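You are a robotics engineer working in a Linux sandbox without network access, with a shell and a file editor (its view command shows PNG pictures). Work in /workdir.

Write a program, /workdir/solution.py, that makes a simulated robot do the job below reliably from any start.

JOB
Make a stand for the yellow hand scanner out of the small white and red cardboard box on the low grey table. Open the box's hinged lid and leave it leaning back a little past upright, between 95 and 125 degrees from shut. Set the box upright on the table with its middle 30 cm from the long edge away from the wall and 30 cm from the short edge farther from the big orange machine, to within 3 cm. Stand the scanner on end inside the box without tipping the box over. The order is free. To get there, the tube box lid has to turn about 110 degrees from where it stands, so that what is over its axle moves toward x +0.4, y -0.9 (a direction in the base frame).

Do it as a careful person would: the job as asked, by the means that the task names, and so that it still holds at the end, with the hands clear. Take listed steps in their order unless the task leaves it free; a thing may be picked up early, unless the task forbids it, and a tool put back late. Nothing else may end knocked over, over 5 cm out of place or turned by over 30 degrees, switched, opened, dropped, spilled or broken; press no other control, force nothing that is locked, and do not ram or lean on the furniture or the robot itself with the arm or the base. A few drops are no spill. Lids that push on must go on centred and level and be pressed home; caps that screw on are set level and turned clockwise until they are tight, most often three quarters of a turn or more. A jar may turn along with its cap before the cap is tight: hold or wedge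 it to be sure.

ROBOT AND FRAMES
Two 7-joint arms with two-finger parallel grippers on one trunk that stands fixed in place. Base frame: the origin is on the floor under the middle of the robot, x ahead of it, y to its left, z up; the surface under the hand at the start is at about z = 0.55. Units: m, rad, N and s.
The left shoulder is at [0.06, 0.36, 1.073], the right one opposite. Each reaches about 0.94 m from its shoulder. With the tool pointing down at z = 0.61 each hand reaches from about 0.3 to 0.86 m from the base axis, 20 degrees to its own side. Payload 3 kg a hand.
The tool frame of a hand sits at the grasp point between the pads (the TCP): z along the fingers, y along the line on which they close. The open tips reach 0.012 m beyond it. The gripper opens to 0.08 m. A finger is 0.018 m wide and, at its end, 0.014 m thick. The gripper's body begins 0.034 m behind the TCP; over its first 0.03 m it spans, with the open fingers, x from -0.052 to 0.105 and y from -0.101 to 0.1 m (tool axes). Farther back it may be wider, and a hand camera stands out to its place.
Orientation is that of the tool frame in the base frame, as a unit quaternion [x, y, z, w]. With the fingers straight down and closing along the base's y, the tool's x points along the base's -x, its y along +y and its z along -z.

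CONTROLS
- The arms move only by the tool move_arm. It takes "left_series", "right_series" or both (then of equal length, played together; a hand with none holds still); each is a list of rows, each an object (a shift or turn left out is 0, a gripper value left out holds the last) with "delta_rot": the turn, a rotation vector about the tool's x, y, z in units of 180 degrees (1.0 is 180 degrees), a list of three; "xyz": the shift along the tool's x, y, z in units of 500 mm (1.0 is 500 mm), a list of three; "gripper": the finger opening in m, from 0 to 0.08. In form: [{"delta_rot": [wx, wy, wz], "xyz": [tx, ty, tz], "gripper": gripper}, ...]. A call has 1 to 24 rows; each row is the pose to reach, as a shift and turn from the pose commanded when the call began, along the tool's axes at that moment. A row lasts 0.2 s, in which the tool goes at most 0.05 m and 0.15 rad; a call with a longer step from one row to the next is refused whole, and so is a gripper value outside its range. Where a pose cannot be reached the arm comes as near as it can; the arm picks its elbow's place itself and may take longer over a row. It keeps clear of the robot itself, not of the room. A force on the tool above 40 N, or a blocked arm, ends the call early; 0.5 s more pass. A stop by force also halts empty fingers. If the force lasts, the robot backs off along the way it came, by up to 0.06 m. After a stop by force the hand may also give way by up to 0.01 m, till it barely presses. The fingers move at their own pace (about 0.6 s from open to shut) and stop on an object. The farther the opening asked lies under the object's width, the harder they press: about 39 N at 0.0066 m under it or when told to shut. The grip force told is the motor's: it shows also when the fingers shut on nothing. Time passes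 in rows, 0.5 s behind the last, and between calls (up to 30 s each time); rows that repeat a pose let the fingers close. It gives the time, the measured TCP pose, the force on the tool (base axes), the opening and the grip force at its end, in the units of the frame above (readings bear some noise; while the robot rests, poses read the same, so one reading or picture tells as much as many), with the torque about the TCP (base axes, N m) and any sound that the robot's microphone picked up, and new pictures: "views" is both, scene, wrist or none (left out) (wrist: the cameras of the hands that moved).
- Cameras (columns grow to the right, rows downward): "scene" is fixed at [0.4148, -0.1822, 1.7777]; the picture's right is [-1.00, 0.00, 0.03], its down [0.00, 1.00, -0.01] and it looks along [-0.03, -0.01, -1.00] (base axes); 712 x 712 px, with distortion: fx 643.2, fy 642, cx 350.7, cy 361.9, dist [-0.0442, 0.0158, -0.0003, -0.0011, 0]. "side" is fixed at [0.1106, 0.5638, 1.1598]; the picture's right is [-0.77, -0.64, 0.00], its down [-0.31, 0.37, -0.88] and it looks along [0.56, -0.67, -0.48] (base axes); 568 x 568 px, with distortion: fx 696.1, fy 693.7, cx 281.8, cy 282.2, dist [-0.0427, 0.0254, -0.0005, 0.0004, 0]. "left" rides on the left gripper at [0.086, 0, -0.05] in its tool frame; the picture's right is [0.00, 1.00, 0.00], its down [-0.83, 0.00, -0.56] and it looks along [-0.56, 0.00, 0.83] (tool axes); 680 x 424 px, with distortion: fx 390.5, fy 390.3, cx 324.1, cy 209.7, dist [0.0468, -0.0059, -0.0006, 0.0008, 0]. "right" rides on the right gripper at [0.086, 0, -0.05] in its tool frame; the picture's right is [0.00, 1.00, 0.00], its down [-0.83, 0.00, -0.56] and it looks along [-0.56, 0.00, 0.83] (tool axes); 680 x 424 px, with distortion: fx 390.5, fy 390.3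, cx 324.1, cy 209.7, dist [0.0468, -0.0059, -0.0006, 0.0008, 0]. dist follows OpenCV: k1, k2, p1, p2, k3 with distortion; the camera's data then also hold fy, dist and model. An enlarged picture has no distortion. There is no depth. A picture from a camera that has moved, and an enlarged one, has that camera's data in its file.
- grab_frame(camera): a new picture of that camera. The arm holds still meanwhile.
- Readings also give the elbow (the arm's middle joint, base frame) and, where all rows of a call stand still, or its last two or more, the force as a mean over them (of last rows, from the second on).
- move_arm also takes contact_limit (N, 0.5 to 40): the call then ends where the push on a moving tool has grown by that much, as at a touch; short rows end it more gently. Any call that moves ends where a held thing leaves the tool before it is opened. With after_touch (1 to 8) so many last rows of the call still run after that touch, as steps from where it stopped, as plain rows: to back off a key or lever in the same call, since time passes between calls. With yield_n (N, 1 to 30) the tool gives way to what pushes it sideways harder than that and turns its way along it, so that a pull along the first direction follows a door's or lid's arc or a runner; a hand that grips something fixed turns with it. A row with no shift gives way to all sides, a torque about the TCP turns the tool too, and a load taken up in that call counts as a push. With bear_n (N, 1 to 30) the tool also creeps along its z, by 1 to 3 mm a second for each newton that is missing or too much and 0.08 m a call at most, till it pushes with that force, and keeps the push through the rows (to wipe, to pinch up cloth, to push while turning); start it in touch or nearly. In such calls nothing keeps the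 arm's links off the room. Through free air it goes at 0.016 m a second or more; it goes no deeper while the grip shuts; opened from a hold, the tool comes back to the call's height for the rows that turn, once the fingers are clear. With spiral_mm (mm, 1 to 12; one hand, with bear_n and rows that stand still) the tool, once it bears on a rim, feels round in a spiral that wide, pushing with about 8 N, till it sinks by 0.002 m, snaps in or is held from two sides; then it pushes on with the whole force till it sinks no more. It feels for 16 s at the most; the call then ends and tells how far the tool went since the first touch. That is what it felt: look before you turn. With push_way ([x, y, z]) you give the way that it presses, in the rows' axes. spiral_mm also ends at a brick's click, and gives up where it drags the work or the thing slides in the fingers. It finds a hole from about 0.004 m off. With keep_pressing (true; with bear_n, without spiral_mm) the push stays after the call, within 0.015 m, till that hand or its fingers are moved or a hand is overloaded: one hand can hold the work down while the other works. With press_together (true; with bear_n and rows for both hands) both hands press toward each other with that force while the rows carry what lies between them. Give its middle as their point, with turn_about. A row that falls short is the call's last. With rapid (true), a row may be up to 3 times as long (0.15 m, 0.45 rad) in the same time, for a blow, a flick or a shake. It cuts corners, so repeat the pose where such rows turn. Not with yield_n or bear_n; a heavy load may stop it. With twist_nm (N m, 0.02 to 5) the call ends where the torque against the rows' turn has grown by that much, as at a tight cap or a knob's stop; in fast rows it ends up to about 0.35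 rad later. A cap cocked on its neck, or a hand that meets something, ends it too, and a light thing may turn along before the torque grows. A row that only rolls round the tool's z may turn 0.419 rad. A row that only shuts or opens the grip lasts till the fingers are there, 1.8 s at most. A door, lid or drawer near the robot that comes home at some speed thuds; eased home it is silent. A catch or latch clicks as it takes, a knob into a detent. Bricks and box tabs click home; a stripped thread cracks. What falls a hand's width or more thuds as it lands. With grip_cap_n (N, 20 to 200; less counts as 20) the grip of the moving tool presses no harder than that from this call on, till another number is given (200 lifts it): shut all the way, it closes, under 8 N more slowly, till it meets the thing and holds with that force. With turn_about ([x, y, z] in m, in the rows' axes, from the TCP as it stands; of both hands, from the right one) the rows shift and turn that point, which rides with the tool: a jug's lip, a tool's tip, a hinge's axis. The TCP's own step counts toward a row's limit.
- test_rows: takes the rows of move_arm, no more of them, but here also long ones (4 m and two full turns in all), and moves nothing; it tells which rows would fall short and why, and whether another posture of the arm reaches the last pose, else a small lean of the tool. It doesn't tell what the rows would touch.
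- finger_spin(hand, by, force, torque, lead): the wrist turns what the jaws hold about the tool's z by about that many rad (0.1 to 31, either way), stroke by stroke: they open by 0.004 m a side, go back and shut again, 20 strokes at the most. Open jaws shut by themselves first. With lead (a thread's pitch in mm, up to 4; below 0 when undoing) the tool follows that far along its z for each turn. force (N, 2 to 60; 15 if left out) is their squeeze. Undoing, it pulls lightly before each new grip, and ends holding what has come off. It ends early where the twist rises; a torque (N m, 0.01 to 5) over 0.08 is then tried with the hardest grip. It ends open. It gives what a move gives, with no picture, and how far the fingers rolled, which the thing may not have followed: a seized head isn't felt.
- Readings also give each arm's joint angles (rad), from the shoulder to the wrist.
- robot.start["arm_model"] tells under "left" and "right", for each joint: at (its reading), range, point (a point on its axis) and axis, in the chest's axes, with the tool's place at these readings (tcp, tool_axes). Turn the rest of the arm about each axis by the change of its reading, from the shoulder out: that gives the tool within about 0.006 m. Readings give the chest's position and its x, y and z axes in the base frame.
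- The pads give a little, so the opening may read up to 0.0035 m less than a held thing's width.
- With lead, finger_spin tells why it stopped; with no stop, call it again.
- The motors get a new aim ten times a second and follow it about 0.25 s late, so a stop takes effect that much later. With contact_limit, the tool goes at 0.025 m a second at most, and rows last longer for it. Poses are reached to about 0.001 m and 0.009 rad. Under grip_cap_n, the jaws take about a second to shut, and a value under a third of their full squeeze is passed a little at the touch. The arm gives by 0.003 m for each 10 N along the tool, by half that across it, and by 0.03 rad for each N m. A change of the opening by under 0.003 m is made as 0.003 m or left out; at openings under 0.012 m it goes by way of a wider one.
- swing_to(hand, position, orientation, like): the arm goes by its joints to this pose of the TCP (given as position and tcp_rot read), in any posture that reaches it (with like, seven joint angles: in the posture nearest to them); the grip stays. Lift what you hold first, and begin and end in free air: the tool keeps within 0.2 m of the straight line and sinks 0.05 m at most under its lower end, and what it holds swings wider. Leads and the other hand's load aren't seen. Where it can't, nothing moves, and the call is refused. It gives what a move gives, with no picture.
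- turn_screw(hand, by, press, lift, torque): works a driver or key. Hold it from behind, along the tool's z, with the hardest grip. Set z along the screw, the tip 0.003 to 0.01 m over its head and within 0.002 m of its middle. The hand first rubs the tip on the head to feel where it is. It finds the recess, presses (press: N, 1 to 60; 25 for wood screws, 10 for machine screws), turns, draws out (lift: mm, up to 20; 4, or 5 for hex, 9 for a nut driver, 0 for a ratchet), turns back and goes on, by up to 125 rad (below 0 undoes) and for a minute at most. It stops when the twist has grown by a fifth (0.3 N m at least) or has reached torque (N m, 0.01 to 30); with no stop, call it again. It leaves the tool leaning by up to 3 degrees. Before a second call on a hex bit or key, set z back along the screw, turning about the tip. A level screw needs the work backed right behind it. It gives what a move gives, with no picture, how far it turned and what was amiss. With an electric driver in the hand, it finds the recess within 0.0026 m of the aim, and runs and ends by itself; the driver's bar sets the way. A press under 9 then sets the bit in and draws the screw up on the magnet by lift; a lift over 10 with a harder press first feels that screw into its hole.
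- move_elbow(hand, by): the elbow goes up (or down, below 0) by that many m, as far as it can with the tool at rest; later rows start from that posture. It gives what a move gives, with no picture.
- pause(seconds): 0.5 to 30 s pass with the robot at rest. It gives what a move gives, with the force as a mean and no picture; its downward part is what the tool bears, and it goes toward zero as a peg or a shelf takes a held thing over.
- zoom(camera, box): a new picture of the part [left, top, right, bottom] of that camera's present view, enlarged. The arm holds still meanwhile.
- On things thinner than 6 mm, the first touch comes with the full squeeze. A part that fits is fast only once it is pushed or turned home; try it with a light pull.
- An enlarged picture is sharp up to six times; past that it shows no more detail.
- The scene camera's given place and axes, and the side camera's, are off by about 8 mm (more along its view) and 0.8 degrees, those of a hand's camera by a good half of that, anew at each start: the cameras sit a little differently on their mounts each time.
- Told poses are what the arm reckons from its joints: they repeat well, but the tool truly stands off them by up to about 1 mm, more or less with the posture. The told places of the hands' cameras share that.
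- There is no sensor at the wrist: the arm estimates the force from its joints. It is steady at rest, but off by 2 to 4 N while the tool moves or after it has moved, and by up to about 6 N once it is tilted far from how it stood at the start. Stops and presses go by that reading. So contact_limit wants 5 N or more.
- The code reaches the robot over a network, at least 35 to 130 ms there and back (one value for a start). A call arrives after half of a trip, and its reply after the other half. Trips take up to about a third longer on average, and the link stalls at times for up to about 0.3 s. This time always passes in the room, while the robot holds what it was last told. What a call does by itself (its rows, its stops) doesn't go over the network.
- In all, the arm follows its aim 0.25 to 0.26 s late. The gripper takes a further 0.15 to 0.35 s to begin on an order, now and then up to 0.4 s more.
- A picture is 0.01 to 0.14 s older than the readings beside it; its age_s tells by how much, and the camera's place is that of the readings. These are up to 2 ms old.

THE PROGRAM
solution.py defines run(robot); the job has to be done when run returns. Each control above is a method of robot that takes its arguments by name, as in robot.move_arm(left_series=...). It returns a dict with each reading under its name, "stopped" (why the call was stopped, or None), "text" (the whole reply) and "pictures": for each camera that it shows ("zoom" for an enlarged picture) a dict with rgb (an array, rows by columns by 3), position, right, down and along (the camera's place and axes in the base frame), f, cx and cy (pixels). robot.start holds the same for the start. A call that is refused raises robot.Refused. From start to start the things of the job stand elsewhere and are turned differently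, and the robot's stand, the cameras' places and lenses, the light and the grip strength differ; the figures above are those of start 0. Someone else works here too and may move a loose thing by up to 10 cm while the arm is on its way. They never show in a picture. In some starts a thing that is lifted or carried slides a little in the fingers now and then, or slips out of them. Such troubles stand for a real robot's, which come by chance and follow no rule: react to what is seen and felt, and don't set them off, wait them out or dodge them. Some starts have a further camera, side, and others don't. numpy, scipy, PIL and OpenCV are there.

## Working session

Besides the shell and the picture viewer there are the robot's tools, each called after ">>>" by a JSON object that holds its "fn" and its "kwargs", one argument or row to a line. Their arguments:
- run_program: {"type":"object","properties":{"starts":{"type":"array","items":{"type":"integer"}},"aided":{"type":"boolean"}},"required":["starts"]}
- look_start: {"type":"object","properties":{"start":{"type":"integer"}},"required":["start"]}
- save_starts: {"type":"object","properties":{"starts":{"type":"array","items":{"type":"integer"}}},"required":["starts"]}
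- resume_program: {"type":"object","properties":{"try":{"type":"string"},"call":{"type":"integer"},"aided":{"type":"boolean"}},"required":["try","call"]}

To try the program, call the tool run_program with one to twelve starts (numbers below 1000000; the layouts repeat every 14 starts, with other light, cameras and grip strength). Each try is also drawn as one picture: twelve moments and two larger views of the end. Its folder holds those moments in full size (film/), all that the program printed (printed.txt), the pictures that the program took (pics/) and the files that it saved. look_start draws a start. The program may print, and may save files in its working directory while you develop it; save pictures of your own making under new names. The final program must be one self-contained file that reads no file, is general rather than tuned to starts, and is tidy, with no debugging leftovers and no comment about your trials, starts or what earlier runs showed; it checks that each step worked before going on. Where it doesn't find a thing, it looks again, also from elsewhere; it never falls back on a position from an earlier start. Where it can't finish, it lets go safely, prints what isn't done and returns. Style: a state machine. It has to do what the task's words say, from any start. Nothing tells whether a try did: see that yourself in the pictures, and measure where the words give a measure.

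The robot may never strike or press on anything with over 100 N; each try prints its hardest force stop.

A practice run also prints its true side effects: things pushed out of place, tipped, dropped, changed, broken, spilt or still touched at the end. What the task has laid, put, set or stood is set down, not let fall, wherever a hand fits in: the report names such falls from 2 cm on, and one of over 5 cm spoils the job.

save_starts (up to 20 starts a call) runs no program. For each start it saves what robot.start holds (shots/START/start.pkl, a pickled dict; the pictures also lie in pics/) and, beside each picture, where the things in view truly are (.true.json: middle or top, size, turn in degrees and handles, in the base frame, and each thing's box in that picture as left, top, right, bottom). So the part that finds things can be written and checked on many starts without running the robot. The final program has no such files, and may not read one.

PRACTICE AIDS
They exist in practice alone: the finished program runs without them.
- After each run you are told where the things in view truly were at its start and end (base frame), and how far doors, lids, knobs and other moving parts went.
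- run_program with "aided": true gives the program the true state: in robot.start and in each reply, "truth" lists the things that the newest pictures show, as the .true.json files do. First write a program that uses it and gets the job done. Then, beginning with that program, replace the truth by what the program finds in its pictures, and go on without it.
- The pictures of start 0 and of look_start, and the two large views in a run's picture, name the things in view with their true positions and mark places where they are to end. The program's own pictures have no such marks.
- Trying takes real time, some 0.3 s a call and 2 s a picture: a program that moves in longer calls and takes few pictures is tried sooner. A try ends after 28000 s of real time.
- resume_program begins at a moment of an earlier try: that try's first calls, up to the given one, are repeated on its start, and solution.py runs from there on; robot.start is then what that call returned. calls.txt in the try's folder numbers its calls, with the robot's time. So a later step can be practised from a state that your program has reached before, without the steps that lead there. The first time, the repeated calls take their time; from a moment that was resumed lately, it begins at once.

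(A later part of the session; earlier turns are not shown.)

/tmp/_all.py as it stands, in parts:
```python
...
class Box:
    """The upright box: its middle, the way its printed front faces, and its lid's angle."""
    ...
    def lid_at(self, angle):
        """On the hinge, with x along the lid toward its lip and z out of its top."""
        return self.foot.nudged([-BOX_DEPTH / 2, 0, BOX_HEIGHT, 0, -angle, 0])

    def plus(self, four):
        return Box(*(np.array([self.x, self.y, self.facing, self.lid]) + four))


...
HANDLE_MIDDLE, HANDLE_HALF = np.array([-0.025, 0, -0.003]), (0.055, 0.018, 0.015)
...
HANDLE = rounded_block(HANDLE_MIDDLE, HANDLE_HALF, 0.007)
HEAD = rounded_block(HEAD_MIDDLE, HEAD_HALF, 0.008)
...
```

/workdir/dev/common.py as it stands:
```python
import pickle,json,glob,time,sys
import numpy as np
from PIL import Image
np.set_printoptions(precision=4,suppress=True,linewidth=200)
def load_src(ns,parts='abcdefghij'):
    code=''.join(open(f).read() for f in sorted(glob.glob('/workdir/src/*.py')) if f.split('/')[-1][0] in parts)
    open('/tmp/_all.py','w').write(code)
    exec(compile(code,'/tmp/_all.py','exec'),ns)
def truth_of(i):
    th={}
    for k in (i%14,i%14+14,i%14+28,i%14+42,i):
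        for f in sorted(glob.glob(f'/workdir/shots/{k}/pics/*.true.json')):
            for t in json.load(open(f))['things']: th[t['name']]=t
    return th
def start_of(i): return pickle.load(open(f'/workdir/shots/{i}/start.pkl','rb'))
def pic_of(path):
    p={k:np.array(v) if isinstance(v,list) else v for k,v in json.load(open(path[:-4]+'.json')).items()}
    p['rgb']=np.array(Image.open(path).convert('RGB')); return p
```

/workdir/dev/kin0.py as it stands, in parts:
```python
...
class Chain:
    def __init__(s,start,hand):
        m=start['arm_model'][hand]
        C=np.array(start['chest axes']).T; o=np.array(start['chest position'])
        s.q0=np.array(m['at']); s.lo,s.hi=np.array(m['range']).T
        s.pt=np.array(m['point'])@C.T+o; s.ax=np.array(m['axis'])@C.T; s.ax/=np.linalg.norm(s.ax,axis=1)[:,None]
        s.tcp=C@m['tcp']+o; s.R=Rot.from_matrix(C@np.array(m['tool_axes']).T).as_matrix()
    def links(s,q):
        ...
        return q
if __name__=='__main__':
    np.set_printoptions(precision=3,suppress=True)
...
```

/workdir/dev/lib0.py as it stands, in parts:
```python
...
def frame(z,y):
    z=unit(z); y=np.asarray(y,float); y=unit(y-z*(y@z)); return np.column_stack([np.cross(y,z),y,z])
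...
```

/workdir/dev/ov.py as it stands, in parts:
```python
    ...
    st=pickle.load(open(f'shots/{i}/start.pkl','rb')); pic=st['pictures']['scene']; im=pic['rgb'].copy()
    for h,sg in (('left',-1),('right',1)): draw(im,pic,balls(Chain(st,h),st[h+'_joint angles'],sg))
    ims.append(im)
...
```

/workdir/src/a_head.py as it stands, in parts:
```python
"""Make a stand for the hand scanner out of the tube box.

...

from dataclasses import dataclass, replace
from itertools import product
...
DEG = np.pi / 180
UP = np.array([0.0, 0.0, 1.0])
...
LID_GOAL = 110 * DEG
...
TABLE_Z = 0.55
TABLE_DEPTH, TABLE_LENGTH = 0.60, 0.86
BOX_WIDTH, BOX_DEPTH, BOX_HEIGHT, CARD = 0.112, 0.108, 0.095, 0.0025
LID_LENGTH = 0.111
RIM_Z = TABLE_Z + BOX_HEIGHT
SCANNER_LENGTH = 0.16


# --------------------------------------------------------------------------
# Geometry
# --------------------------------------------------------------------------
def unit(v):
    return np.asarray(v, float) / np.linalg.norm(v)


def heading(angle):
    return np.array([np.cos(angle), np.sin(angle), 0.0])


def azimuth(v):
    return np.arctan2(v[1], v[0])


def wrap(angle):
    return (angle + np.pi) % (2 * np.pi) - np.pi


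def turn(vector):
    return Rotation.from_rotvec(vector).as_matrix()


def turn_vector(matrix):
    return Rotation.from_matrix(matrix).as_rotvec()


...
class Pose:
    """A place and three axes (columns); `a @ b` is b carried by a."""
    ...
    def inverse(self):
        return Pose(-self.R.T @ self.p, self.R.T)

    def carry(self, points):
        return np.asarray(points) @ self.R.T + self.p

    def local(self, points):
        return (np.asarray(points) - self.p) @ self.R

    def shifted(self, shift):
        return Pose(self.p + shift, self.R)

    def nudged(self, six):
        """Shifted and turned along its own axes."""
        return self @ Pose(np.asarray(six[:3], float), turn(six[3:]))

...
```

```bash
cd /workdir && cat > src/f_kin.py <<'E'
# --------------------------------------------------------------------------
# Reach and room
# --------------------------------------------------------------------------

# Balls that cover the right arm with all joints at 0: link, place from the shoulder, radius.
LINK_BALLS = np.array([
    (2, 0, 0, 0.2, 0.07), (3, 0.083, 0.045, 0.316, 0.07), (3, 0.083, -0.045, 0.316, 0.07),
    (3, 0.01, 0, 0.41, 0.07), (4, 0, 0.01, 0.49, 0.07), (4, 0, 0.07, 0.57, 0.055),
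    (4, 0, 0.085, 0.635, 0.055), (4, 0, 0.075, 0.7, 0.065), (5, 0, 0, 0.7, 0.07),
    (5, -0.088, 0, 0.668, 0.06), (5, -0.088, 0, 0.73, 0.06), (6, -0.088, 0, 0.78, 0.05),
    (6, -0.088, 0.06, 0.785, 0.035), (6, -0.088, -0.06, 0.785, 0.035)])
# Balls in the tool's axes: the gripper's body with its camera, and the open fingers.
HAND_BALLS = np.array([(0, y, -0.06, 0.029) for y in (-0.078, -0.04, 0, 0.04, 0.078)]
                      + [(0.089, 0, -0.055, 0.024), (-0.038, 0, -0.066, 0.022)])
FINGER_BALLS = np.array([(0, y, z, 0.01) for y in (-0.045, 0.045) for z in (0.002, -0.02)])
NO_BALLS = np.zeros((0, 4))
WRIST_FOLD = 2.5


def matrix(pose):
    return np.vstack([np.column_stack([pose.R, pose.p]), [0, 0, 0, 1]])


class Chain:
    """An arm's kinematics; the methods take many postures at once."""

    def __init__(self, start, hand):
        model = start["arm_model"][hand]
        chest = Pose(np.array(start["chest position"]), np.array(start["chest axes"]).T)
        self.at = np.array(model["at"])
        self.low, self.high = np.array(model["range"]).T
        self.high[5] = WRIST_FOLD
        self.points = chest.carry(model["point"])
        self.axes = np.array([unit(chest.R @ axis) for axis in model["axis"]])
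        self.twists = np.zeros((7, 4, 4))
        self.twists[:, :3, :3] = np.cross(np.eye(3), self.axes[:, None])
        self.twists[:, :3, 3] = np.cross(self.points, self.axes)
        tool = chest @ Pose(np.array(model["tcp"]), np.array(model["tool_axes"]).T)
        self.tool = matrix(Pose(tool.p, turn(turn_vector(tool.R))))
        self.ball_links = LINK_BALLS[:, 0].astype(int)
        straight = self.points[0] + LINK_BALLS[:, 1:4] * [1, -1 if hand == "left" else 1, 1]
        undo = np.linalg.inv(self.links(np.zeros((1, 7)))[0, self.ball_links])
        self.ball_places = undo[..., :3] @ straight[..., None] + undo[..., 3:]
        random = np.random.default_rng(0)
        self.seeds = random.uniform([-0.8, 0, -1, 1, -1.2, 0, -3.4], [1.5, 1.2, 1, 2.6, 1.2, 1.8, 1.9],
                                    (32, 7))

    def links(self, postures):
        angles = (postures - self.at)[..., None, None]
        frames = (np.eye(4) + np.sin(angles) * self.twists
                  + (1 - np.cos(angles)) * (self.twists @ self.twists))
        for j in range(1, 7):
            frames[:, j] = frames[:, j - 1] @ frames[:, j]
        return frames

    def pose(self, posture):
        tool = self.links(posture[None])[0, 6] @ self.tool
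        return Pose(tool[:3, 3], tool[:3, :3])

    def step(self, postures, pose):
        """The postures after the least joint motion toward the pose, and how far off they were."""
        frames = self.links(postures)
        tool = frames[:, 6] @ self.tool
        axes = (frames[..., :3, :3] @ self.axes[..., None])[..., 0]
        points = (frames[..., :3, :3] @ self.points[..., None])[..., 0] + frames[..., :3, 3]
        slopes = np.concatenate([np.cross(axes, tool[:, None, :3, 3] - points), axes], 2)
        twist = np.cross(tool[:, :3, :3].swapaxes(1, 2), pose.R.T).sum(1) / 2
        errors = np.hstack([pose.p - tool[:, :3, 3], twist])
        normal = slopes.swapaxes(1, 2) @ slopes + 1e-4 * np.eye(6)
        change = (slopes @ np.linalg.solve(normal, errors[..., None]))[..., 0]
        change /= np.maximum(1, np.abs(change).max(1, keepdims=True) / 0.5)
        return postures + change, np.abs(tool - matrix(pose)).max((1, 2))

    def postures(self, pose, present):
        """Various postures that reach the pose."""
        postures = np.vstack([present, self.seeds])
        for _ in range(24):
            postures, miss = self.step(postures, pose)
            postures = np.clip(postures, self.low + 0.1, self.high - 0.1)
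        return postures[miss < 0.001]

    def balls(self, postures, on_tool):
        """For each posture the arm's balls and these in the tool's axes, as rows x, y, z, radius."""
        frames = self.links(postures)
        tool = frames[:, 6] @ self.tool
        places = np.concatenate([(frames[:, self.ball_links] @ self.ball_places)[..., :3, 0],
                                 on_tool[:, :3] @ tool[:, :3, :3].swapaxes(1, 2)
                                 + tool[:, None, :3, 3]], 1)
        radii = np.append(LINK_BALLS[:, 4], on_tool[:, 3])
        return np.dstack([places, np.broadcast_to(radii, places.shape[:2])])


def block(frame, low, high):
    """An obstacle between two corners in that frame: its middle's pose, half sizes and rounding."""
    low, high = np.array(low, float), np.array(high, float)
    return Pose(frame.carry((low + high) / 2), frame.R), (high - low) / 2, 0.0


def clearance(balls, obstacles):
    """How far each ball is from the nearest obstacle."""
    gaps = [np.linalg.norm(np.maximum(np.abs(pose.local(balls[..., :3])) - half, 0), axis=-1) - radius
            for pose, half, radius in obstacles]
    return np.min(gaps, axis=0) - balls[..., 3]


BASE = Pose(np.zeros(3), np.eye(3))
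TABLE_TOP = block(BASE, (-2, -2, 0), (2, 2, TABLE_Z))
TRAVEL_FLOOR = block(BASE, (-2, -2, 0), (2, 2, TRAVEL_Z))


def furniture(table):
    """The wall, the cartons on the table's end by the machine, and the robot's own stand."""
    return [block(table, (TABLE_DEPTH - 0.015, -2, -1), (2, 2, 2)),
            block(table, (0.40, -1.2, 0), (TABLE_DEPTH, -0.56, 0.60)),
            block(table, (-0.02, -0.9, 0), (0.24, -0.52, 0.09)),
            block(BASE, (-0.3, -0.6, 0), (0.17, 0.6, 0.75)),
            *(block(BASE, (-0.1, y - 0.08, 0), (0.14, y + 0.08, 1.1)) for y in (-0.36, 0.36))]


def box_blocks(box):
    """The four walls and the lid."""
    x, y = BOX_DEPTH / 2, BOX_WIDTH / 2
    walls = [((x, -y), (x, y)), ((-x, -y), (-x, y)), ((-x, y), (x, y)), ((-x, -y), (x, -y))]
    return ([block(box.foot, (*a, 0), (*b, BOX_HEIGHT)) for a, b in walls]
            + [block(box.lid_at(box.lid), (0, -y, 0), (LID_LENGTH, y, CARD))])


def scanner_blocks(scanner):
    return [block(scanner, points.min(0), points.max(0)) for points in (HANDLE, HEAD)]


BOX_BALLS = np.array([(x, y, 0.03, 0.04) for x in (-0.028, 0.028) for y in (-0.028, 0.028)]
                     + [(-0.08, y, 0.17, 0.035) for y in (-0.035, 0.035)])
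SCANNER_BALLS = np.array([(x, 0, -0.003, 0.02) for x in (-0.062, -0.035, -0.008, 0.02)]
                         + [(0.062, y, 0, 0.021) for y in (-0.014, 0.014)])


def carried(pose, balls):
    return np.column_stack([pose.carry(balls[:, :3]), balls[:, 3]])


def fill(start, poses, step, swing):
    """Poses from the start through the given ones, at most `step` m and `swing` rad apart."""
    filled = []
    for a, b in zip([start, *poses], poses):
        spin = turn_vector(a.R.T @ b.R)
        n = int(max(np.linalg.norm(b.p - a.p) / step, np.linalg.norm(spin) / swing)) + 1
        filled += [Pose(a.p + (b.p - a.p) * k / n, a.R @ turn(spin * k / n)) for k in range(1, n + 1)]
    return filled


@dataclass
class Route:
    """The tool's poses for one deed; `load` covers what it holds during the work, in its axes."""

    approach: list
    work: list = field(default_factory=list)
    retreat: list = field(default_factory=list)
    load: np.ndarray = field(default_factory=NO_BALLS.copy)


def rate_route(chain, present, route, obstacles):
    """The cost of the best posture to begin the route in, and that posture; infinite if none does."""
    poses, loaded = route.approach[:1], []
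    for leg in (route.approach[1:], route.work, route.retreat):
        more = fill(poses[-1], leg, 0.03, 0.15)
        loaded += more if leg is route.work else []
        poses += more
    hand = np.array([carried(pose, HAND_BALLS) for pose in poses])
    load = np.array([carried(pose, route.load) for pose in loaded]).reshape(-1, 4)
    tight = min(clearance(hand, [TABLE_TOP, *obstacles]).min(), clearance(load, obstacles).min(initial=1))
    if tight < 0.004:
        return np.inf, None
    trail = chain.postures(poses[0], present)[None]
    for pose in poses[1:]:
        postures, miss = chain.step(chain.step(trail[-1], pose)[0], pose)
        sound = (miss < 0.02) & (np.minimum(postures - chain.low, chain.high - postures).min(1) > 0.05)
        trail = np.concatenate([trail, postures[None]])[:, sound]
        if not sound.any():
            break
    if not trail.size:
        return np.inf, None
    room = clearance(chain.balls(trail.reshape(-1, 7), NO_BALLS), [TABLE_TOP, *obstacles])
    room = room.reshape(*trail.shape[:2], -1).min((0, 2))
    slack = np.minimum(trail - chain.low, chain.high - trail).min((0, 2))
    jerk = np.abs(np.diff(trail, axis=0)).max((0, 2), initial=0)
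    cost = (np.where(room > 0.004, 40 * np.maximum(0.04 - room, 0), np.inf)
            + 40 * max(0.015 - tight, 0) + 4 * np.maximum(0.4 - slack, 0)
            + 3 * np.maximum(jerk - 0.25, 0) + 3 * np.maximum(0.8 - trail[..., 3].min(0), 0)
            + 0.15 * np.mean(trail[..., 2] ** 2 + 0.5 * trail[..., 4] ** 2, axis=0)
            + 0.05 * np.linalg.norm(trail[0] - present, axis=1))
    return cost.min(), trail[0, cost.argmin()]


def joint_way(chain, start, end, obstacles):
    """Postures that lead clear of the obstacles from start to end, or None."""
    on_tool = np.vstack([HAND_BALLS, FINGER_BALLS])
    random = np.random.default_rng(0)
    spreads = np.linspace(0, 0.7, 200)[:, None]
    vias = np.clip((start + end) / 2 + spreads * random.normal(size=(200, 7)),
                   chain.low + 0.1, chain.high - 0.1)
    ends = clearance(chain.balls(np.array([start, end]), on_tool), obstacles).min()
    for via in vias:
        way = np.vstack([np.linspace(start, via, 15), np.linspace(via, end, 15)])
        if clearance(chain.balls(way, on_tool), obstacles).min() > min(ends, 0.02) - 0.004:
            return [p for a, b in ((start, via), (via, end))
                    for p in np.linspace(a, b, int(np.abs(b - a).max() / 0.8) + 2)[1:]]
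    return None


E
cat > src/g_routes.py <<'E'
# --------------------------------------------------------------------------
# Routes
# --------------------------------------------------------------------------

def tool_axes(side, lean):
    """Fingers down with the camera on that side, then their tips leaning toward it."""
    return turn(UP * side) @ np.diag([1.0, -1.0, -1.0]) @ turn([0, lean, 0])


def side_and_lean(axes):
    side = azimuth(np.cross(axes[:, 1], -UP))
    return side, np.arctan2(axes[:, 2] @ heading(side), -axes[2, 2])


def raised(pose):
    """Straight above the pose, with the whole hand higher than the things on the table."""
    balls = carried(pose, np.vstack([HAND_BALLS, FINGER_BALLS]))
    return pose.shifted(UP * max(TRAVEL_Z + 0.02 - (balls[:, 2] - balls[:, 3]).min(), 0))


def looking(camera, target, distance, side, lean):
    """The tool's pose in which its camera looks at the target from that side."""
    eye = Pose(np.zeros(3), tool_axes(side, lean)) @ camera
    return raised(Pose(target - distance * eye.R[:, 2] - eye.p, tool_axes(side, lean)))


def lid_route(box, tilt, camera_in_front):
    """The fingertips get under the lid's lip, or behind an open lid, and swing it to its goal."""
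    opening = box.lid < LID_GOAL
    axes = (tool_axes(box.facing, -tilt) if camera_in_front else tool_axes(box.facing + np.pi, tilt))
    tip = axes @ [0.009 if opening != camera_in_front else -0.009, 0, 0.005]

    def at(angle, radius):
        return Pose(box.lid_at(angle).carry([radius, 0, 0]) - tip, axes)

    if box.lid < 10 * DEG:
        first, radius = -5 * DEG, BOX_DEPTH + 0.0015
        before = at(first, radius + 0.018)
        approach = [before.shifted(UP * 0.07), before]
    else:
        first = box.lid + (-14 if opening else 14) * DEG
        radius = np.interp(first, LID_ARC[0], LID_ARC[1])
        approach = [at(first, LID_LENGTH + 0.07), at(first, LID_LENGTH + 0.02)]
    angles = np.linspace(first, LID_GOAL, int(abs(LID_GOAL - first) / (5 * DEG)) + 2)
    work = [at(angle, np.interp(angle, *LID_ARC)) for angle in angles]
    away = work[-1].shifted(heading(box.facing) * (0.025 if opening else -0.025))
    return Route([raised(approach[0]), *approach], work, [away, raised(away)])


# The fingertip's distance from the hinge over the lid's angle: it begins at the lip and slides in.
LID_ARC = (np.array([-5, 0, 10, 55, 90]) * DEG, (0.107, 0.107, 0.1075, 0.106, 0.095))

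# Where the fingers can pinch a wall, in the box's axes: place and the camera's side.
PINCHES = [((0.012, BOX_WIDTH / 2 - CARD / 2), 0), ((0.012, CARD / 2 - BOX_WIDTH / 2), 0),
           ((BOX_DEPTH / 2 - CARD / 2, 0), np.pi / 2), ((BOX_DEPTH / 2 - CARD / 2, 0), -np.pi / 2)]


def box_route(box, place, spin, pinch, lift):
    """Pinch a wall from above, carry the box low over the table to the place and turn it."""
    grasp = Pose(np.array([*pinch[0], BOX_HEIGHT - 0.012]), tool_axes(pinch[1], 0))
    change = np.array([place[0] - box.x, place[1] - box.y, spin, 0])
    low = [box.plus(change * share).foot @ grasp for share in np.linspace(0, 1, 13)]
    work = [pose.shifted(UP * lift) for pose in low] + low[-1:]
    return Route([raised(low[0]), low[0].shifted(UP * 0.035), low[0]], work, [raised(low[-1])],
                 carried(grasp.inverse(), BOX_BALLS))


def scanner_grasp(roll, tilt):
    """The tool in the scanner's axes: on the handle's end, leaning toward the head."""
    return (Pose(HANDLE_MIDDLE * [0, 0, 1], turn([roll, 0, 0]))
            @ Pose(np.array([0.025 - SCANNER_LENGTH / 2, 0, 0.002]), tool_axes(0, tilt)))


def hanging(grasp, place, side, lean, height):
    """The tool's pose over the place with the held scanner's lowest point at that height."""
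    axes = tool_axes(side, lean)
    depth = (grasp.local(np.vstack([HANDLE, HEAD])) @ axes[2]).min()
    return Pose(np.array([place[0], place[1], height - depth]), axes)


def scanner_route(scanner, grasp, target, long_way, height, sideways):
    """Take the scanner, carry it with its lowest point at that height and set it at the target."""
    pick, drop = scanner @ grasp, target @ grasp
    (side, lean), (last_side, last_lean) = side_and_lean(pick.R), side_and_lean(drop.R)
    spin = wrap(last_side - side)
    spin -= long_way * 2 * np.pi * np.sign(spin)
    before = drop.p + heading(last_side) * sideways
    work = [hanging(grasp, pick.p, side, lean, height)]
    for share in np.linspace(0, 1, 13)[1:]:
        work.append(hanging(grasp, pick.p + (before - pick.p) * share, side + spin * share,
                            np.interp(share, (0, 0.3, 0.7, 1), (lean, 0, 0, last_lean)), height))
    work += [hanging(grasp, drop.p, last_side, last_lean, height), drop]
    hover, away = (pose.nudged([0, 0, -0.05, 0, 0, 0]) for pose in (pick, drop))
    return Route([raised(hover), hover, pick], work, [away, raised(away)],
                 carried(grasp.inverse(), SCANNER_BALLS))


def standing(place, grasp, side):
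    """The scanner on its head with its middle over the place, for a hand that comes from that side."""
    upright = turn([0, np.pi / 2, 0])
    axes = turn(UP * (side - side_and_lean(upright @ grasp.R)[0])) @ upright
    return Pose(place + UP * SCANNER_LENGTH / 2, axes)


E
python3 - <<'E'
s=open('/workdir/src/a_head.py').read()
s=s.replace("from dataclasses import dataclass, replace","from dataclasses import dataclass, field, replace")
s=s.replace("SCANNER_LENGTH = 0.16\n","SCANNER_LENGTH = 0.16\n\n# Between deeds the hands stay above this height, which is over the open lid.\nTRAVEL_Z = RIM_Z + LID_LENGTH + 0.015\n")
open('/workdir/src/a_head.py','w').write(s)
E
cat > dev/t_plan.py <<'E'
from common import *
load_src(globals())
st=start_of(0); CH={h:Chain(st,h) for h in ('left','right')}
PARK={h:CH[h].postures(Pose(np.array(p),tool_axes(np.pi,0)),np.array(st[h+'_joint angles']))[0] for h,p in (('left',(.33,.52,.95)),('right',(.33,-.52,.95)))}
print(PARK)
def lay(i):
    th=truth_of(i); c=[t for n,t in th.items() if 'table' in n][0]; c=c.get('top',c.get('centre'))
    tb=th['tube box']; ts=th['hand scanner']
    return Pose(np.array([c[0]-.3,c[1]+.43,.55]),np.eye(3)),Box(*tb['centre'][:2],(tb['yaw']-90)*DEG,0),Pose(np.array(ts['centre']),turn(UP*ts['yaw']*DEG))
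def other(h):
    o='right' if h=='left' else 'left'
    return [(Pose(b[:3],np.eye(3)),np.zeros(3),b[3]+0.02) for b in CH[o].balls(PARK[o][None],HAND_BALLS)[0]]
if __name__=='__main__':
  for i in range(14):
    T,b,s=lay(i); F=furniture(T); goal=T.carry([.3,-.3,0]); t=time.time()
    print('layout',i,'facing',round(wrap(b.facing)/DEG))
    for h in CH:
        print('  lid',h,[ (tilt,cf,round(float(rate_route(CH[h],PARK[h],lid_route(b,tilt*DEG,cf),F+other(h)+scanner_blocks(s))[0]),2)) for cf in (0,1) for tilt in (10,20,30)])
    bo=replace(b,lid=LID_GOAL)
    for h in CH:
        print('  box',h,[ (f,min((round(float(rate_route(CH[h],PARK[h],box_route(bo,goal,wrap(f*DEG-b.facing),p,0.01),F+other(h)+scanner_blocks(s))[0]),2),k) for k,p in enumerate(PINCHES))) for f in (120,150,180,210)])
    for h in CH:
      for tilt in (45,30):
        g=scanner_grasp(0,tilt*DEG)
        print('  scanner',h,tilt,[ (f,min((round(float(rate_route(CH[h],PARK[h],scanner_route(s,g,standing(goal+UP*CARD,g,f*DEG),lw,RIM_Z+0.025,0.1),F+other(h)+box_blocks(Box(goal[0],goal[1],f*DEG,LID_GOAL)))[0]),2),lw) for lw in (0,1))) for f in (90,120,150,180,210,240)])
    print('  t',round(time.time()-t,1))
E
timeout 570 python3 dev/t_plan.py
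```

```text
{'left': array([ 0.3078, -0.8388, -0.9735,  2.8911, -0.8224,  0.9959,  0.0613]), 'right': array([ 0.3093, -0.8378, -0.9725,  2.891 , -0.8214,  0.9952,  0.062 ])}
layout 0 facing 114
  lid left [(10, 0, 0.39), (20, 0, 0.38), (30, 0, 0.57), (10, 1, 0.25), (20, 1, 0.35), (30, 1, 0.5)]
  lid right [(10, 0, 0.12), (20, 0, 0.14), (30, 0, 0.15), (10, 1, 0.21), (20, 1, 0.29), (30, 1, 0.95)]
  box left [(120, (0.32, 3)), (150, (0.41, 3)), (180, (0.4, 1)), (210, (0.42, 1))]
  box right [(120, (0.1, 2)), (150, (0.1, 2)), (180, (0.1, 2)), (210, (0.11, 2))]
  scanner left 45 [(90, (0.85, 1)), (120, (1.57, 0)), (150, (2.0, 0)), (180, (0.89, 0)), (210, (1.16, 0)), (240, (inf, 0))]
  scanner left 30 [(90, (1.36, 1)), (120, (inf, 0)), (150, (inf, 0)), (180, (1.92, 0)), (210, (1.99, 0)), (240, (inf, 0))]
  scanner right 45 [(90, (inf, 0)), (120, (inf, 0)), (150, (inf, 0)), (180, (inf, 0)), (210, (inf, 0)), (240, (inf, 0))]
  scanner right 30 [(90, (2.34, 0)), (120, (2.04, 0)), (150, (2.33, 0)), (180, (inf, 0)), (210, (inf, 0)), (240, (2.29, 0))]
  t 2.6
layout 1 facing -100
  lid left [(10, 0, 0.16), (20, 0, 0.17), (30, 0, 0.18), (10, 1, 0.36), (20, 1, 0.67), (30, 1, 1.25)]
  lid right [(10, 0, 0.41), (20, 0, 0.35), (30, 0, 0.45), (10, 1, 0.15), (20, 1, 0.15), (30, 1, 0.41)]
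  box left [(120, (0.15, 3)), (150, (0.14, 3)), (180, (0.17, 3)), (210, (0.21, 3))]
  box right [(120, (0.24, 0)), (150, (0.21, 0)), (180, (0.18, 2)), (210, (0.19, 2))]
  scanner left 45 [(90, (inf, 0)), (120, (inf, 0)), (150, (inf, 0)), (180, (inf, 0)), (210, (inf, 0)), (240, (inf, 0))]
  scanner left 30 [(90, (1.89, 0)), (120, (inf, 0)), (150, (inf, 0)), (180, (inf, 0)), (210, (inf, 0)), (240, (inf, 0))]
  scanner right 45 [(90, (inf, 0)), (120, (inf, 0)), (150, (inf, 0)), (180, (inf, 0)), (210, (inf, 0)), (240, (inf, 0))]
  scanner right 30 [(90, (inf, 0)), (120, (inf, 0)), (150, (2.69, 0)), (180, (inf, 0)), (210, (inf, 0)), (240, (inf, 0))]
  t 2.0
layout 2 facing -35
  lid left [(10, 0, 0.32), (20, 0, 0.97), (30, 0, 2.95), (10, 1, 0.39), (20, 1, 1.02), (30, 1, 2.93)]
  lid right [(10, 0, 0.13), (20, 0, 0.14), (30, 0, 0.15), (10, 1, 0.16), (20, 1, 0.18), (30, 1, 0.2)]
  box left [(120, (0.27, 2)), (150, (0.85, 3)), (180, (0.84, 3)), (210, (0.55, 2))]
  box right [(120, (0.15, 3)), (150, (0.22, 0)), (180, (0.23, 0)), (210, (0.18, 0))]
  scanner left 45 [(90, (inf, 0)), (120, (inf, 0)), (150, (inf, 0)), (180, (inf, 0)), (210, (inf, 0)), (240, (inf, 0))]
  scanner left 30 [(90, (2.89, 0)), (120, (2.38, 0)), (150, (inf, 0)), (180, (inf, 0)), (210, (inf, 0)), (240, (inf, 0))]
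  scanner right 45 [(90, (inf, 0)), (120, (1.71, 1)), (150, (1.62, 1)), (180, (1.79, 0)), (210, (inf, 0)), (240, (inf, 0))]
  scanner right 30 [(90, (inf, 0)), (120, (2.26, 1)), (150, (2.53, 1)), (180, (inf, 0)), (210, (inf, 0)), (240, (inf, 0))]
  t 2.5
layout 3 facing 151
  lid left [(10, 0, 0.19), (20, 0, 0.36), (30, 0, 1.01), (10, 1, 0.1), (20, 1, 0.38), (30, 1, 1.33)]
  lid right [(10, 0, 0.36), (20, 0, 0.4), (30, 0, 0.35), (10, 1, 0.61), (20, 1, 0.41), (30, 1, 0.44)]
  box left [(120, (0.2, 3)), (150, (0.21, 1)), (180, (0.22, 1)), (210, (0.29, 1))]
  box right [(120, (0.24, 2)), (150, (0.19, 0)), (180, (0.2, 0)), (210, (0.21, 0))]
  scanner left 45 [(90, (inf, 0)), (120, (inf, 0)), (150, (inf, 0)), (180, (inf, 0)), (210, (inf, 0)), (240, (inf, 0))]
  scanner left 30 [(90, (2.21, 0)), (120, (inf, 0)), (150, (inf, 0)), (180, (2.53, 0)), (210, (2.01, 0)), (240, (inf, 0))]
  scanner right 45 [(90, (3.11, 0)), (120, (2.45, 0)), (150, (1.67, 0)), (180, (inf, 0)), (210, (inf, 0)), (240, (2.02, 0))]
  scanner right 30 [(90, (inf, 0)), (120, (inf, 0)), (150, (2.01, 0)), (180, (inf, 0)), (210, (inf, 0)), (240, (1.28, 0))]
  t 2.4
layout 4 facing 140
  lid left [(10, 0, inf), (20, 0, inf), (30, 0, inf), (10, 1, inf), (20, 1, inf), (30, 1, inf)]
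  lid right [(10, 0, 0.14), (20, 0, 0.34), (30, 0, 0.25), (10, 1, 0.12), (20, 1, 0.58), (30, 1, 0.79)]
  box left [(120, (inf, 0)), (150, (inf, 0)), (180, (inf, 0)), (210, (inf, 0))]
  box right [(120, (0.11, 0)), (150, (0.11, 0)), (180, (0.11, 0)), (210, (0.11, 0))]
  scanner left 45 [(90, (inf, 0)), (120, (inf, 0)), (150, (inf, 0)), (180, (inf, 0)), (210, (inf, 0)), (240, (inf, 0))]
  scanner left 30 [(90, (2.62, 0)), (120, (inf, 0)), (150, (inf, 0)), (180, (inf, 0)), (210, (2.49, 0)), (240, (inf, 0))]
  scanner right 45 [(90, (inf, 0)), (120, (inf, 0)), (150, (inf, 0)), (180, (inf, 0)), (210, (inf, 0)), (240, (inf, 0))]
  scanner right 30 [(90, (inf, 0)), (120, (1.98, 1)), (150, (inf, 0)), (180, (inf, 0)), (210, (inf, 0)), (240, (2.51, 0))]
  t 2.2
layout 5 facing -165
  lid left [(10, 0, 3.02), (20, 0, 1.23), (30, 0, 1.19), (10, 1, 2.94), (20, 1, 1.22), (30, 1, 1.18)]
  lid right [(10, 0, 0.33), (20, 0, 0.44), (30, 0, 1.93), (10, 1, 0.26), (20, 1, 0.73), (30, 1, 1.99)]
  box left [(120, (1.54, 3)), (150, (1.14, 1)), (180, (0.97, 1)), (210, (0.96, 1))]
  box right [(120, (0.13, 0)), (150, (0.11, 0)), (180, (0.1, 0)), (210, (0.1, 0))]
  scanner left 45 [(90, (0.24, 0)), (120, (1.3, 0)), (150, (2.31, 0)), (180, (1.87, 0)), (210, (1.32, 0)), (240, (inf, 0))]
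  scanner left 30 [(90, (0.29, 0)), (120, (1.81, 0)), (150, (inf, 0)), (180, (inf, 0)), (210, (1.99, 0)), (240, (inf, 0))]
  scanner right 45 [(90, (inf, 0)), (120, (1.15, 0)), (150, (1.04, 0)), (180, (2.5, 0)), (210, (inf, 0)), (240, (1.56, 0))]
  scanner right 30 [(90, (inf, 0)), (120, (1.67, 0)), (150, (2.06, 0)), (180, (inf, 0)), (210, (inf, 0)), (240, (inf, 0))]
  t 2.8
layout 6 facing -106
  lid left [(10, 0, inf), (20, 0, inf), (30, 0, inf), (10, 1, inf), (20, 1, inf), (30, 1, inf)]
  lid right [(10, 0, inf), (20, 0, inf), (30, 0, inf), (10, 1, inf), (20, 1, inf), (30, 1, inf)]
  box left [(120, (inf, 0)), (150, (inf, 0)), (180, (inf, 0)), (210, (inf, 0))]
  box right [(120, (inf, 0)), (150, (inf, 0)), (180, (inf, 0)), (210, (inf, 0))]
  scanner left 45 [(90, (0.54, 0)), (120, (1.5, 0)), (150, (inf, 0)), (180, (0.3, 0)), (210, (0.72, 0)), (240, (2.03, 0))]
  scanner left 30 [(90, (0.97, 0)), (120, (inf, 0)), (150, (inf, 0)), (180, (2.24, 0)), (210, (1.65, 0)), (240, (inf, 0))]
  scanner right 45 [(90, (inf, 0)), (120, (inf, 0)), (150, (inf, 0)), (180, (inf, 0)), (210, (inf, 0)), (240, (inf, 0))]
  scanner right 30 [(90, (inf, 0)), (120, (1.95, 0)), (150, (2.16, 0)), (180, (inf, 0)), (210, (inf, 0)), (240, (inf, 0))]
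  t 1.4
layout 7 facing 88
  lid left [(10, 0, 0.53), (20, 0, 0.33), (30, 0, 0.42), (10, 1, 0.17), (20, 1, 0.35), (30, 1, 0.46)]
  lid right [(10, 0, 0.11), (20, 0, 0.12), (30, 0, 0.13), (10, 1, 0.43), (20, 1, 0.43), (30, 1, 0.5)]
  box left [(120, (0.17, 2)), (150, (0.24, 1)), (180, (0.23, 1)), (210, (0.22, 1))]
  box right [(120, (0.18, 2)), (150, (0.14, 2)), (180, (0.12, 2)), (210, (0.12, 2))]
  scanner left 45 [(90, (inf, 0)), (120, (inf, 0)), (150, (inf, 0)), (180, (inf, 0)), (210, (inf, 0)), (240, (inf, 0))]
  scanner left 30 [(90, (inf, 0)), (120, (inf, 0)), (150, (inf, 0)), (180, (inf, 0)), (210, (inf, 0)), (240, (inf, 0))]
  scanner right 45 [(90, (inf, 0)), (120, (inf, 0)), (150, (inf, 0)), (180, (inf, 0)), (210, (inf, 0)), (240, (inf, 0))]
  scanner right 30 [(90, (inf, 0)), (120, (inf, 0)), (150, (inf, 0)), (180, (inf, 0)), (210, (inf, 0)), (240, (inf, 0))]
  t 1.8
layout 8 facing 11
  lid left [(10, 0, 0.63), (20, 0, 0.55), (30, 0, 1.1), (10, 1, 0.68), (20, 1, 0.54), (30, 1, 1.13)]
  lid right [(10, 0, 1.29), (20, 0, 0.85), (30, 0, 0.46), (10, 1, 1.44), (20, 1, 0.99), (30, 1, 0.54)]
  box left [(120, (0.36, 2)), (150, (0.26, 2)), (180, (0.5, 1)), (210, (1.14, 2))]
  box right [(120, (0.45, 3)), (150, (0.5, 2)), (180, (0.46, 2)), (210, (0.46, 3))]
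  scanner left 45 [(90, (0.74, 0)), (120, (1.54, 0)), (150, (2.12, 0)), (180, (0.31, 0)), (210, (1.05, 0)), (240, (inf, 0))]
  scanner left 30 [(90, (1.13, 0)), (120, (1.97, 0)), (150, (inf, 0)), (180, (inf, 0)), (210, (1.71, 0)), (240, (inf, 0))]
  scanner right 45 [(90, (inf, 0)), (120, (inf, 0)), (150, (inf, 0)), (180, (inf, 0)), (210, (inf, 0)), (240, (inf, 0))]
  scanner right 30 [(90, (inf, 0)), (120, (2.36, 0)), (150, (2.59, 0)), (180, (inf, 0)), (210, (inf, 0)), (240, (2.21, 0))]
  t 2.8
layout 9 facing -98
  lid left [(10, 0, 0.31), (20, 0, 1.68), (30, 0, inf), (10, 1, 1.99), (20, 1, inf), (30, 1, inf)]
  lid right [(10, 0, 0.69), (20, 0, 0.67), (30, 0, 0.87), (10, 1, 0.85), (20, 1, inf), (30, 1, inf)]
  box left [(120, (0.73, 3)), (150, (0.8, 3)), (180, (0.72, 3)), (210, (0.63, 3))]
  box right [(120, (0.15, 0)), (150, (0.12, 0)), (180, (0.11, 0)), (210, (0.11, 0))]
  scanner left 45 [(90, (inf, 0)), (120, (inf, 0)), (150, (inf, 0)), (180, (inf, 0)), (210, (inf, 0)), (240, (inf, 0))]
  scanner left 30 [(90, (inf, 0)), (120, (inf, 0)), (150, (inf, 0)), (180, (inf, 0)), (210, (inf, 0)), (240, (inf, 0))]
  scanner right 45 [(90, (inf, 0)), (120, (inf, 0)), (150, (inf, 0)), (180, (inf, 0)), (210, (inf, 0)), (240, (inf, 0))]
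  scanner right 30 [(90, (inf, 0)), (120, (inf, 0)), (150, (inf, 0)), (180, (inf, 0)), (210, (inf, 0)), (240, (inf, 0))]
  t 2.9
layout 10 facing 94
  lid left [(10, 0, 1.99), (20, 0, 1.31), (30, 0, 0.89), (10, 1, 0.26), (20, 1, 0.2), (30, 1, 0.2)]
  lid right [(10, 0, 0.93), (20, 0, 3.59), (30, 0, inf), (10, 1, 2.04), (20, 1, inf), (30, 1, inf)]
  box left [(120, (0.5, 2)), (150, (0.76, 3)), (180, (0.99, 3)), (210, (1.09, 3))]
  box right [(120, (0.27, 2)), (150, (0.28, 2)), (180, (0.3, 2)), (210, (0.31, 2))]
  scanner left 45 [(90, (1.26, 0)), (120, (1.57, 0)), (150, (1.77, 0)), (180, (0.3, 0)), (210, (0.97, 0)), (240, (inf, 0))]
  scanner left 30 [(90, (1.21, 0)), (120, (inf, 0)), (150, (inf, 0)), (180, (inf, 0)), (210, (1.8, 0)), (240, (inf, 0))]
  scanner right 45 [(90, (inf, 0)), (120, (inf, 0)), (150, (inf, 0)), (180, (inf, 0)), (210, (inf, 0)), (240, (inf, 0))]
  scanner right 30 [(90, (1.89, 1)), (120, (2.2, 0)), (150, (2.16, 0)), (180, (inf, 0)), (210, (inf, 0)), (240, (inf, 0))]
  t 2.5
layout 11 facing 47
  lid left [(10, 0, 0.13), (20, 0, 0.16), (30, 0, 0.18), (10, 1, 0.15), (20, 1, 0.19), (30, 1, 0.22)]
  lid right [(10, 0, 0.17), (20, 0, 0.2), (30, 0, 0.26), (10, 1, 0.23), (20, 1, 0.28), (30, 1, 0.32)]
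  box left [(120, (0.26, 2)), (150, (0.27, 2)), (180, (0.29, 1)), (210, (0.33, 1))]
  box right [(120, (0.18, 3)), (150, (0.19, 3)), (180, (0.22, 2)), (210, (0.19, 2))]
  scanner left 45 [(90, (inf, 0)), (120, (inf, 0)), (150, (inf, 0)), (180, (inf, 0)), (210, (inf, 0)), (240, (inf, 0))]
  scanner left 30 [(90, (inf, 0)), (120, (inf, 0)), (150, (inf, 0)), (180, (inf, 0)), (210, (inf, 0)), (240, (inf, 0))]
  scanner right 45 [(90, (inf, 0)), (120, (inf, 0)), (150, (inf, 0)), (180, (inf, 0)), (210, (inf, 0)), (240, (inf, 0))]
  scanner right 30 [(90, (inf, 0)), (120, (inf, 0)), (150, (inf, 0)), (180, (inf, 0)), (210, (inf, 0)), (240, (inf, 0))]
  t 1.9
layout 12 facing -59
  lid left [(10, 0, inf), (20, 0, inf), (30, 0, inf), (10, 1, inf), (20, 1, inf), (30, 1, inf)]
  lid right [(10, 0, 0.13), (20, 0, 0.82), (30, 0, inf), (10, 1, 0.16), (20, 1, 0.85), (30, 1, inf)]
  box left [(120, (1.63, 0)), (150, (inf, 0)), (180, (inf, 0)), (210, (inf, 0))]
  box right [(120, (0.14, 3)), (150, (0.21, 0)), (180, (0.22, 0)), (210, (0.18, 0))]
  scanner left 45 [(90, (inf, 0)), (120, (1.86, 0)), (150, (2.42, 0)), (180, (inf, 0)), (210, (1.58, 0)), (240, (inf, 0))]
  scanner left 30 [(90, (0.72, 0)), (120, (2.2, 0)), (150, (inf, 0)), (180, (1.71, 0)), (210, (1.8, 0)), (240, (inf, 0))]
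  scanner right 45 [(90, (inf, 0)), (120, (1.93, 0)), (150, (1.28, 0)), (180, (inf, 0)), (210, (inf, 0)), (240, (inf, 0))]
  scanner right 30 [(90, (inf, 0)), (120, (2.41, 0)), (150, (2.31, 0)), (180, (2.52, 0)), (210, (inf, 0)), (240, (2.58, 0))]
  t 2.6
layout 13 facing -72
  lid left [(10, 0, inf), (20, 0, inf), (30, 0, inf), (10, 1, inf), (20, 1, inf), (30, 1, inf)]
  lid right [(10, 0, 0.14), (20, 0, 0.16), (30, 0, 0.18), (10, 1, 0.15), (20, 1, 0.18), (30, 1, 0.2)]
  box left [(120, (1.28, 3)), (150, (1.27, 3)), (180, (1.26, 3)), (210, (1.27, 3))]
  box right [(120, (0.16, 0)), (150, (0.15, 0)), (180, (0.15, 0)), (210, (0.12, 3))]
  scanner left 45 [(90, (inf, 0)), (120, (inf, 0)), (150, (inf, 0)), (180, (inf, 0)), (210, (inf, 0)), (240, (inf, 0))]
  scanner left 30 [(90, (2.71, 0)), (120, (inf, 0)), (150, (inf, 0)), (180, (inf, 0)), (210, (inf, 0)), (240, (inf, 0))]
  scanner right 45 [(90, (inf, 0)), (120, (inf, 0)), (150, (inf, 0)), (180, (inf, 0)), (210, (inf, 0)), (240, (inf, 0))]
  scanner right 30 [(90, (1.95, 0)), (120, (inf, 0)), (150, (inf, 0)), (180, (inf, 0)), (210, (inf, 0)), (240, (2.29, 0))]
  t 2.8
```

```bash
cd /workdir && cat > /tmp/a.py <<'E'
import sys; sys.path.insert(0,'/workdir/dev')
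from common import *
for i in (6,12):
    seen=set()
    for k in (i,i+14,i+28,i+42):
        for f in sorted(glob.glob(f'/workdir/shots/{k}/pics/*.true.json')):
            for t in json.load(open(f))['things']:
                key=(t['name'],str(t.get('centre',t.get('top'))))
                if key in seen: continue
                seen.add(key); print(i,{a:b for a,b in t.items() if a!='box'})
E
python3 /tmp/a.py; ls shots/6/pics shots/20/pics
```

```text
6 {'name': 'tube box lid', 'centre': [0.609, -0.228, 0.646], 'handles': [[0.594, -0.281, 0.646]], 'moves': 'turns', 'axis': [-0.96, 0.27, 0.0], 'pivot': [0.624, -0.175, 0.645], 'now': -0.0, 'shut_open': [0.0, 150.0]}
6 {'name': 'tube box', 'centre': [0.609, -0.227, 0.597], 'size': [0.112, 0.108, 0.095], 'yaw': -16.0, 'tilt': 0, 'foot_top_z': [0.55, 0.645]}
6 {'name': 'low table', 'top': [0.6, -0.18, 0.55], 'size': [0.56, 0.82], 'yaw': -180.0}
6 {'name': 'hand scanner', 'centre': [0.418, 0.028, 0.568], 'size': [0.16, 0.06, 0.036], 'yaw': -105.0, 'tilt': 0, 'foot_top_z': [0.55, 0.586]}
6 {'name': 'banded blank bundle', 'centre': [0.789, -0.437, 0.966], 'size': [0.235, 0.13, 0.064], 'yaw': -87.0, 'tilt': 0, 'foot_top_z': [0.934, 0.998]}
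6 {'name': 'banded blank bundle', 'centre': [0.789, -0.463, 0.902], 'size': [0.235, 0.13, 0.064], 'yaw': -94.0, 'tilt': 0, 'foot_top_z': [0.87, 0.934]}
6 {'name': 'banded blank bundle', 'centre': [0.781, -0.439, 1.03], 'size': [0.235, 0.13, 0.064], 'yaw': -88.0, 'tilt': 0, 'foot_top_z': [0.998, 1.062]}
6 {'name': 'banded blank bundle', 'centre': [0.788, -0.457, 0.838], 'size': [0.235, 0.13, 0.064], 'yaw': -92.0, 'tilt': 0, 'foot_top_z': [0.806, 0.87]}
6 {'name': 'banded blank bundle', 'centre': [0.42, -0.405, 0.587], 'size': [0.235, 0.17, 0.075], 'yaw': -102.0, 'tilt': 0, 'foot_top_z': [0.55, 0.625]}
6 {'name': 'banded blank bundle', 'centre': [0.78, -0.467, 0.774], 'size': [0.235, 0.13, 0.064], 'yaw': -90.0, 'tilt': 0, 'foot_top_z': [0.742, 0.806]}
6 {'name': 'banded blank bundle', 'centre': [0.785, -0.433, 1.094], 'size': [0.235, 0.13, 0.064], 'yaw': -87.0, 'tilt': 0, 'foot_top_z': [1.062, 1.126]}
6 {'name': 'scanner button', 'centre': [0.417, 0.023, 0.582], 'handles': [[0.417, 0.023, 0.585]], 'moves': 'slides', 'axis': [0.0, 0.0, -1.0], 'now': -0.0, 'shut_open': [0.0, 0.003]}
6 {'name': 'banded blank bundle', 'centre': [0.79, -0.458, 0.71], 'size': [0.235, 0.13, 0.064], 'yaw': -90.0, 'tilt': 0, 'foot_top_z': [0.678, 0.742]}
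6 {'name': 'banded blank bundle', 'centre': [0.779, -0.46, 0.646], 'size': [0.235, 0.13, 0.064], 'yaw': -93.0, 'tilt': 0, 'foot_top_z': [0.614, 0.678]}
6 {'name': 'tube box lid', 'centre': [0.609, -0.229, 0.646], 'handles': [[0.594, -0.281, 0.646]], 'moves': 'turns', 'axis': [-0.96, 0.27, 0.0], 'pivot': [0.623, -0.175, 0.645], 'now': -0.0, 'shut_open': [0.0, 150.0]}
6 {'name': 'banded blank bundle', 'centre': [0.788, -0.463, 0.902], 'size': [0.235, 0.13, 0.064], 'yaw': -94.0, 'tilt': 0, 'foot_top_z': [0.87, 0.934]}
6 {'name': 'banded blank bundle', 'centre': [0.789, -0.438, 0.966], 'size': [0.235, 0.13, 0.064], 'yaw': -87.0, 'tilt': 0, 'foot_top_z': [0.934, 0.998]}
6 {'name': 'banded blank bundle', 'centre': [0.788, -0.458, 0.838], 'size': [0.235, 0.13, 0.064], 'yaw': -92.0, 'tilt': 0, 'foot_top_z': [0.806, 0.87]}
6 {'name': 'banded blank bundle', 'centre': [0.781, -0.44, 1.03], 'size': [0.235, 0.13, 0.064], 'yaw': -88.0, 'tilt': 0, 'foot_top_z': [0.998, 1.062]}
6 {'name': 'banded blank bundle', 'centre': [0.784, -0.433, 1.094], 'size': [0.235, 0.13, 0.064], 'yaw': -87.0, 'tilt': 0, 'foot_top_z': [1.062, 1.126]}
6 {'name': 'banded blank bundle', 'centre': [0.779, -0.461, 0.646], 'size': [0.235, 0.13, 0.064], 'yaw': -93.0, 'tilt': 0, 'foot_top_z': [0.614, 0.678]}
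6 {'name': 'banded blank bundle', 'centre': [0.784, -0.473, 0.582], 'size': [0.235, 0.13, 0.064], 'yaw': -88.0, 'tilt': 0, 'foot_top_z': [0.55, 0.614]}
12 {'name': 'tube box lid', 'centre': [0.609, -0.11, 0.646], 'handles': [[0.637, -0.156, 0.646]], 'moves': 'turns', 'axis': [-0.85, -0.52, 0.0], 'pivot': [0.58, -0.062, 0.645], 'now': -0.0, 'shut_open': [0.0, 150.0]}
12 {'name': 'tube box', 'centre': [0.608, -0.108, 0.597], 'size': [0.112, 0.108, 0.095], 'yaw': 31.0, 'tilt': 0, 'foot_top_z': [0.55, 0.645]}
12 {'name': 'low table', 'top': [0.65, -0.18, 0.55], 'size': [0.56, 0.82], 'yaw': 180.0}
12 {'name': 'hand scanner', 'centre': [0.477, 0.182, 0.568], 'size': [0.16, 0.06, 0.036], 'yaw': 117.0, 'tilt': 0, 'foot_top_z': [0.55, 0.586]}
12 {'name': 'banded blank bundle', 'centre': [0.839, -0.438, 0.966], 'size': [0.235, 0.13, 0.064], 'yaw': -87.0, 'tilt': 0, 'foot_top_z': [0.934, 0.998]}
12 {'name': 'banded blank bundle', 'centre': [0.838, -0.463, 0.902], 'size': [0.235, 0.13, 0.064], 'yaw': -94.0, 'tilt': 0, 'foot_top_z': [0.87, 0.934]}
12 {'name': 'banded blank bundle', 'centre': [0.838, -0.458, 0.838], 'size': [0.235, 0.13, 0.064], 'yaw': -92.0, 'tilt': 0, 'foot_top_z': [0.806, 0.87]}
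12 {'name': 'banded blank bundle', 'centre': [0.834, -0.433, 1.094], 'size': [0.235, 0.13, 0.064], 'yaw': -87.0, 'tilt': 0, 'foot_top_z': [1.062, 1.126]}
12 {'name': 'banded blank bundle', 'centre': [0.83, -0.467, 0.774], 'size': [0.235, 0.13, 0.064], 'yaw': -90.0, 'tilt': 0, 'foot_top_z': [0.742, 0.806]}
12 {'name': 'banded blank bundle', 'centre': [0.47, -0.405, 0.587], 'size': [0.235, 0.17, 0.075], 'yaw': -102.0, 'tilt': 0, 'foot_top_z': [0.55, 0.625]}
12 {'name': 'banded blank bundle', 'centre': [0.84, -0.458, 0.71], 'size': [0.235, 0.13, 0.064], 'yaw': -90.0, 'tilt': 0, 'foot_top_z': [0.678, 0.742]}
12 {'name': 'scanner button', 'centre': [0.475, 0.186, 0.582], 'handles': [[0.475, 0.186, 0.585]], 'moves': 'slides', 'axis': [0.0, 0.0, -1.0], 'now': -0.0, 'shut_open': [0.0, 0.003]}
12 {'name': 'banded blank bundle', 'centre': [0.829, -0.461, 0.646], 'size': [0.235, 0.13, 0.064], 'yaw': -93.0, 'tilt': 0, 'foot_top_z': [0.614, 0.678]}
12 {'name': 'tube box lid', 'centre': [0.609, -0.109, 0.646], 'handles': [[0.637, -0.156, 0.646]], 'moves': 'turns', 'axis': [-0.85, -0.52, 0.0], 'pivot': [0.58, -0.062, 0.645], 'now': -0.0, 'shut_open': [0.0, 150.0]}
12 {'name': 'banded blank bundle', 'centre': [0.839, -0.437, 0.966], 'size': [0.235, 0.13, 0.064], 'yaw': -87.0, 'tilt': 0, 'foot_top_z': [0.934, 0.998]}
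12 {'name': 'banded blank bundle', 'centre': [0.839, -0.463, 0.902], 'size': [0.235, 0.13, 0.064], 'yaw': -94.0, 'tilt': 0, 'foot_top_z': [0.87, 0.934]}
12 {'name': 'banded blank bundle', 'centre': [0.831, -0.439, 1.03], 'size': [0.235, 0.13, 0.064], 'yaw': -88.0, 'tilt': 0, 'foot_top_z': [0.998, 1.062]}
12 {'name': 'banded blank bundle', 'centre': [0.838, -0.457, 0.838], 'size': [0.235, 0.13, 0.064], 'yaw': -92.0, 'tilt': 0, 'foot_top_z': [0.806, 0.87]}
12 {'name': 'banded blank bundle', 'centre': [0.835, -0.433, 1.094], 'size': [0.235, 0.13, 0.064], 'yaw': -87.0, 'tilt': 0, 'foot_top_z': [1.062, 1.126]}
12 {'name': 'banded blank bundle', 'centre': [0.829, -0.46, 0.646], 'size': [0.235, 0.13, 0.064], 'yaw': -93.0, 'tilt': 0, 'foot_top_z': [0.614, 0.678]}
12 {'name': 'banded blank bundle', 'centre': [0.834, -0.473, 0.582], 'size': [0.235, 0.13, 0.064], 'yaw': -88.0, 'tilt': 0, 'foot_top_z': [0.55, 0.614]}
12 {'name': 'banded blank bundle', 'centre': [0.831, -0.44, 1.03], 'size': [0.235, 0.13, 0.064], 'yaw': -88.0, 'tilt': 0, 'foot_top_z': [0.998, 1.062]}
shots/20/pics:
000_left.json
000_left.png
000_left.true.json
000_right.json
000_right.png
000_right.true.json
000_scene.json
000_scene.png
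000_scene.true.json
000_side.json
000_side.png
000_side.true.json

shots/6/pics:
000_left.json
000_left.png
000_left.true.json
000_right.json
000_right.png
000_right.true.json
000_scene.json
000_scene.png
000_scene.true.json
000_side.json
000_side.png
000_side.true.json
```

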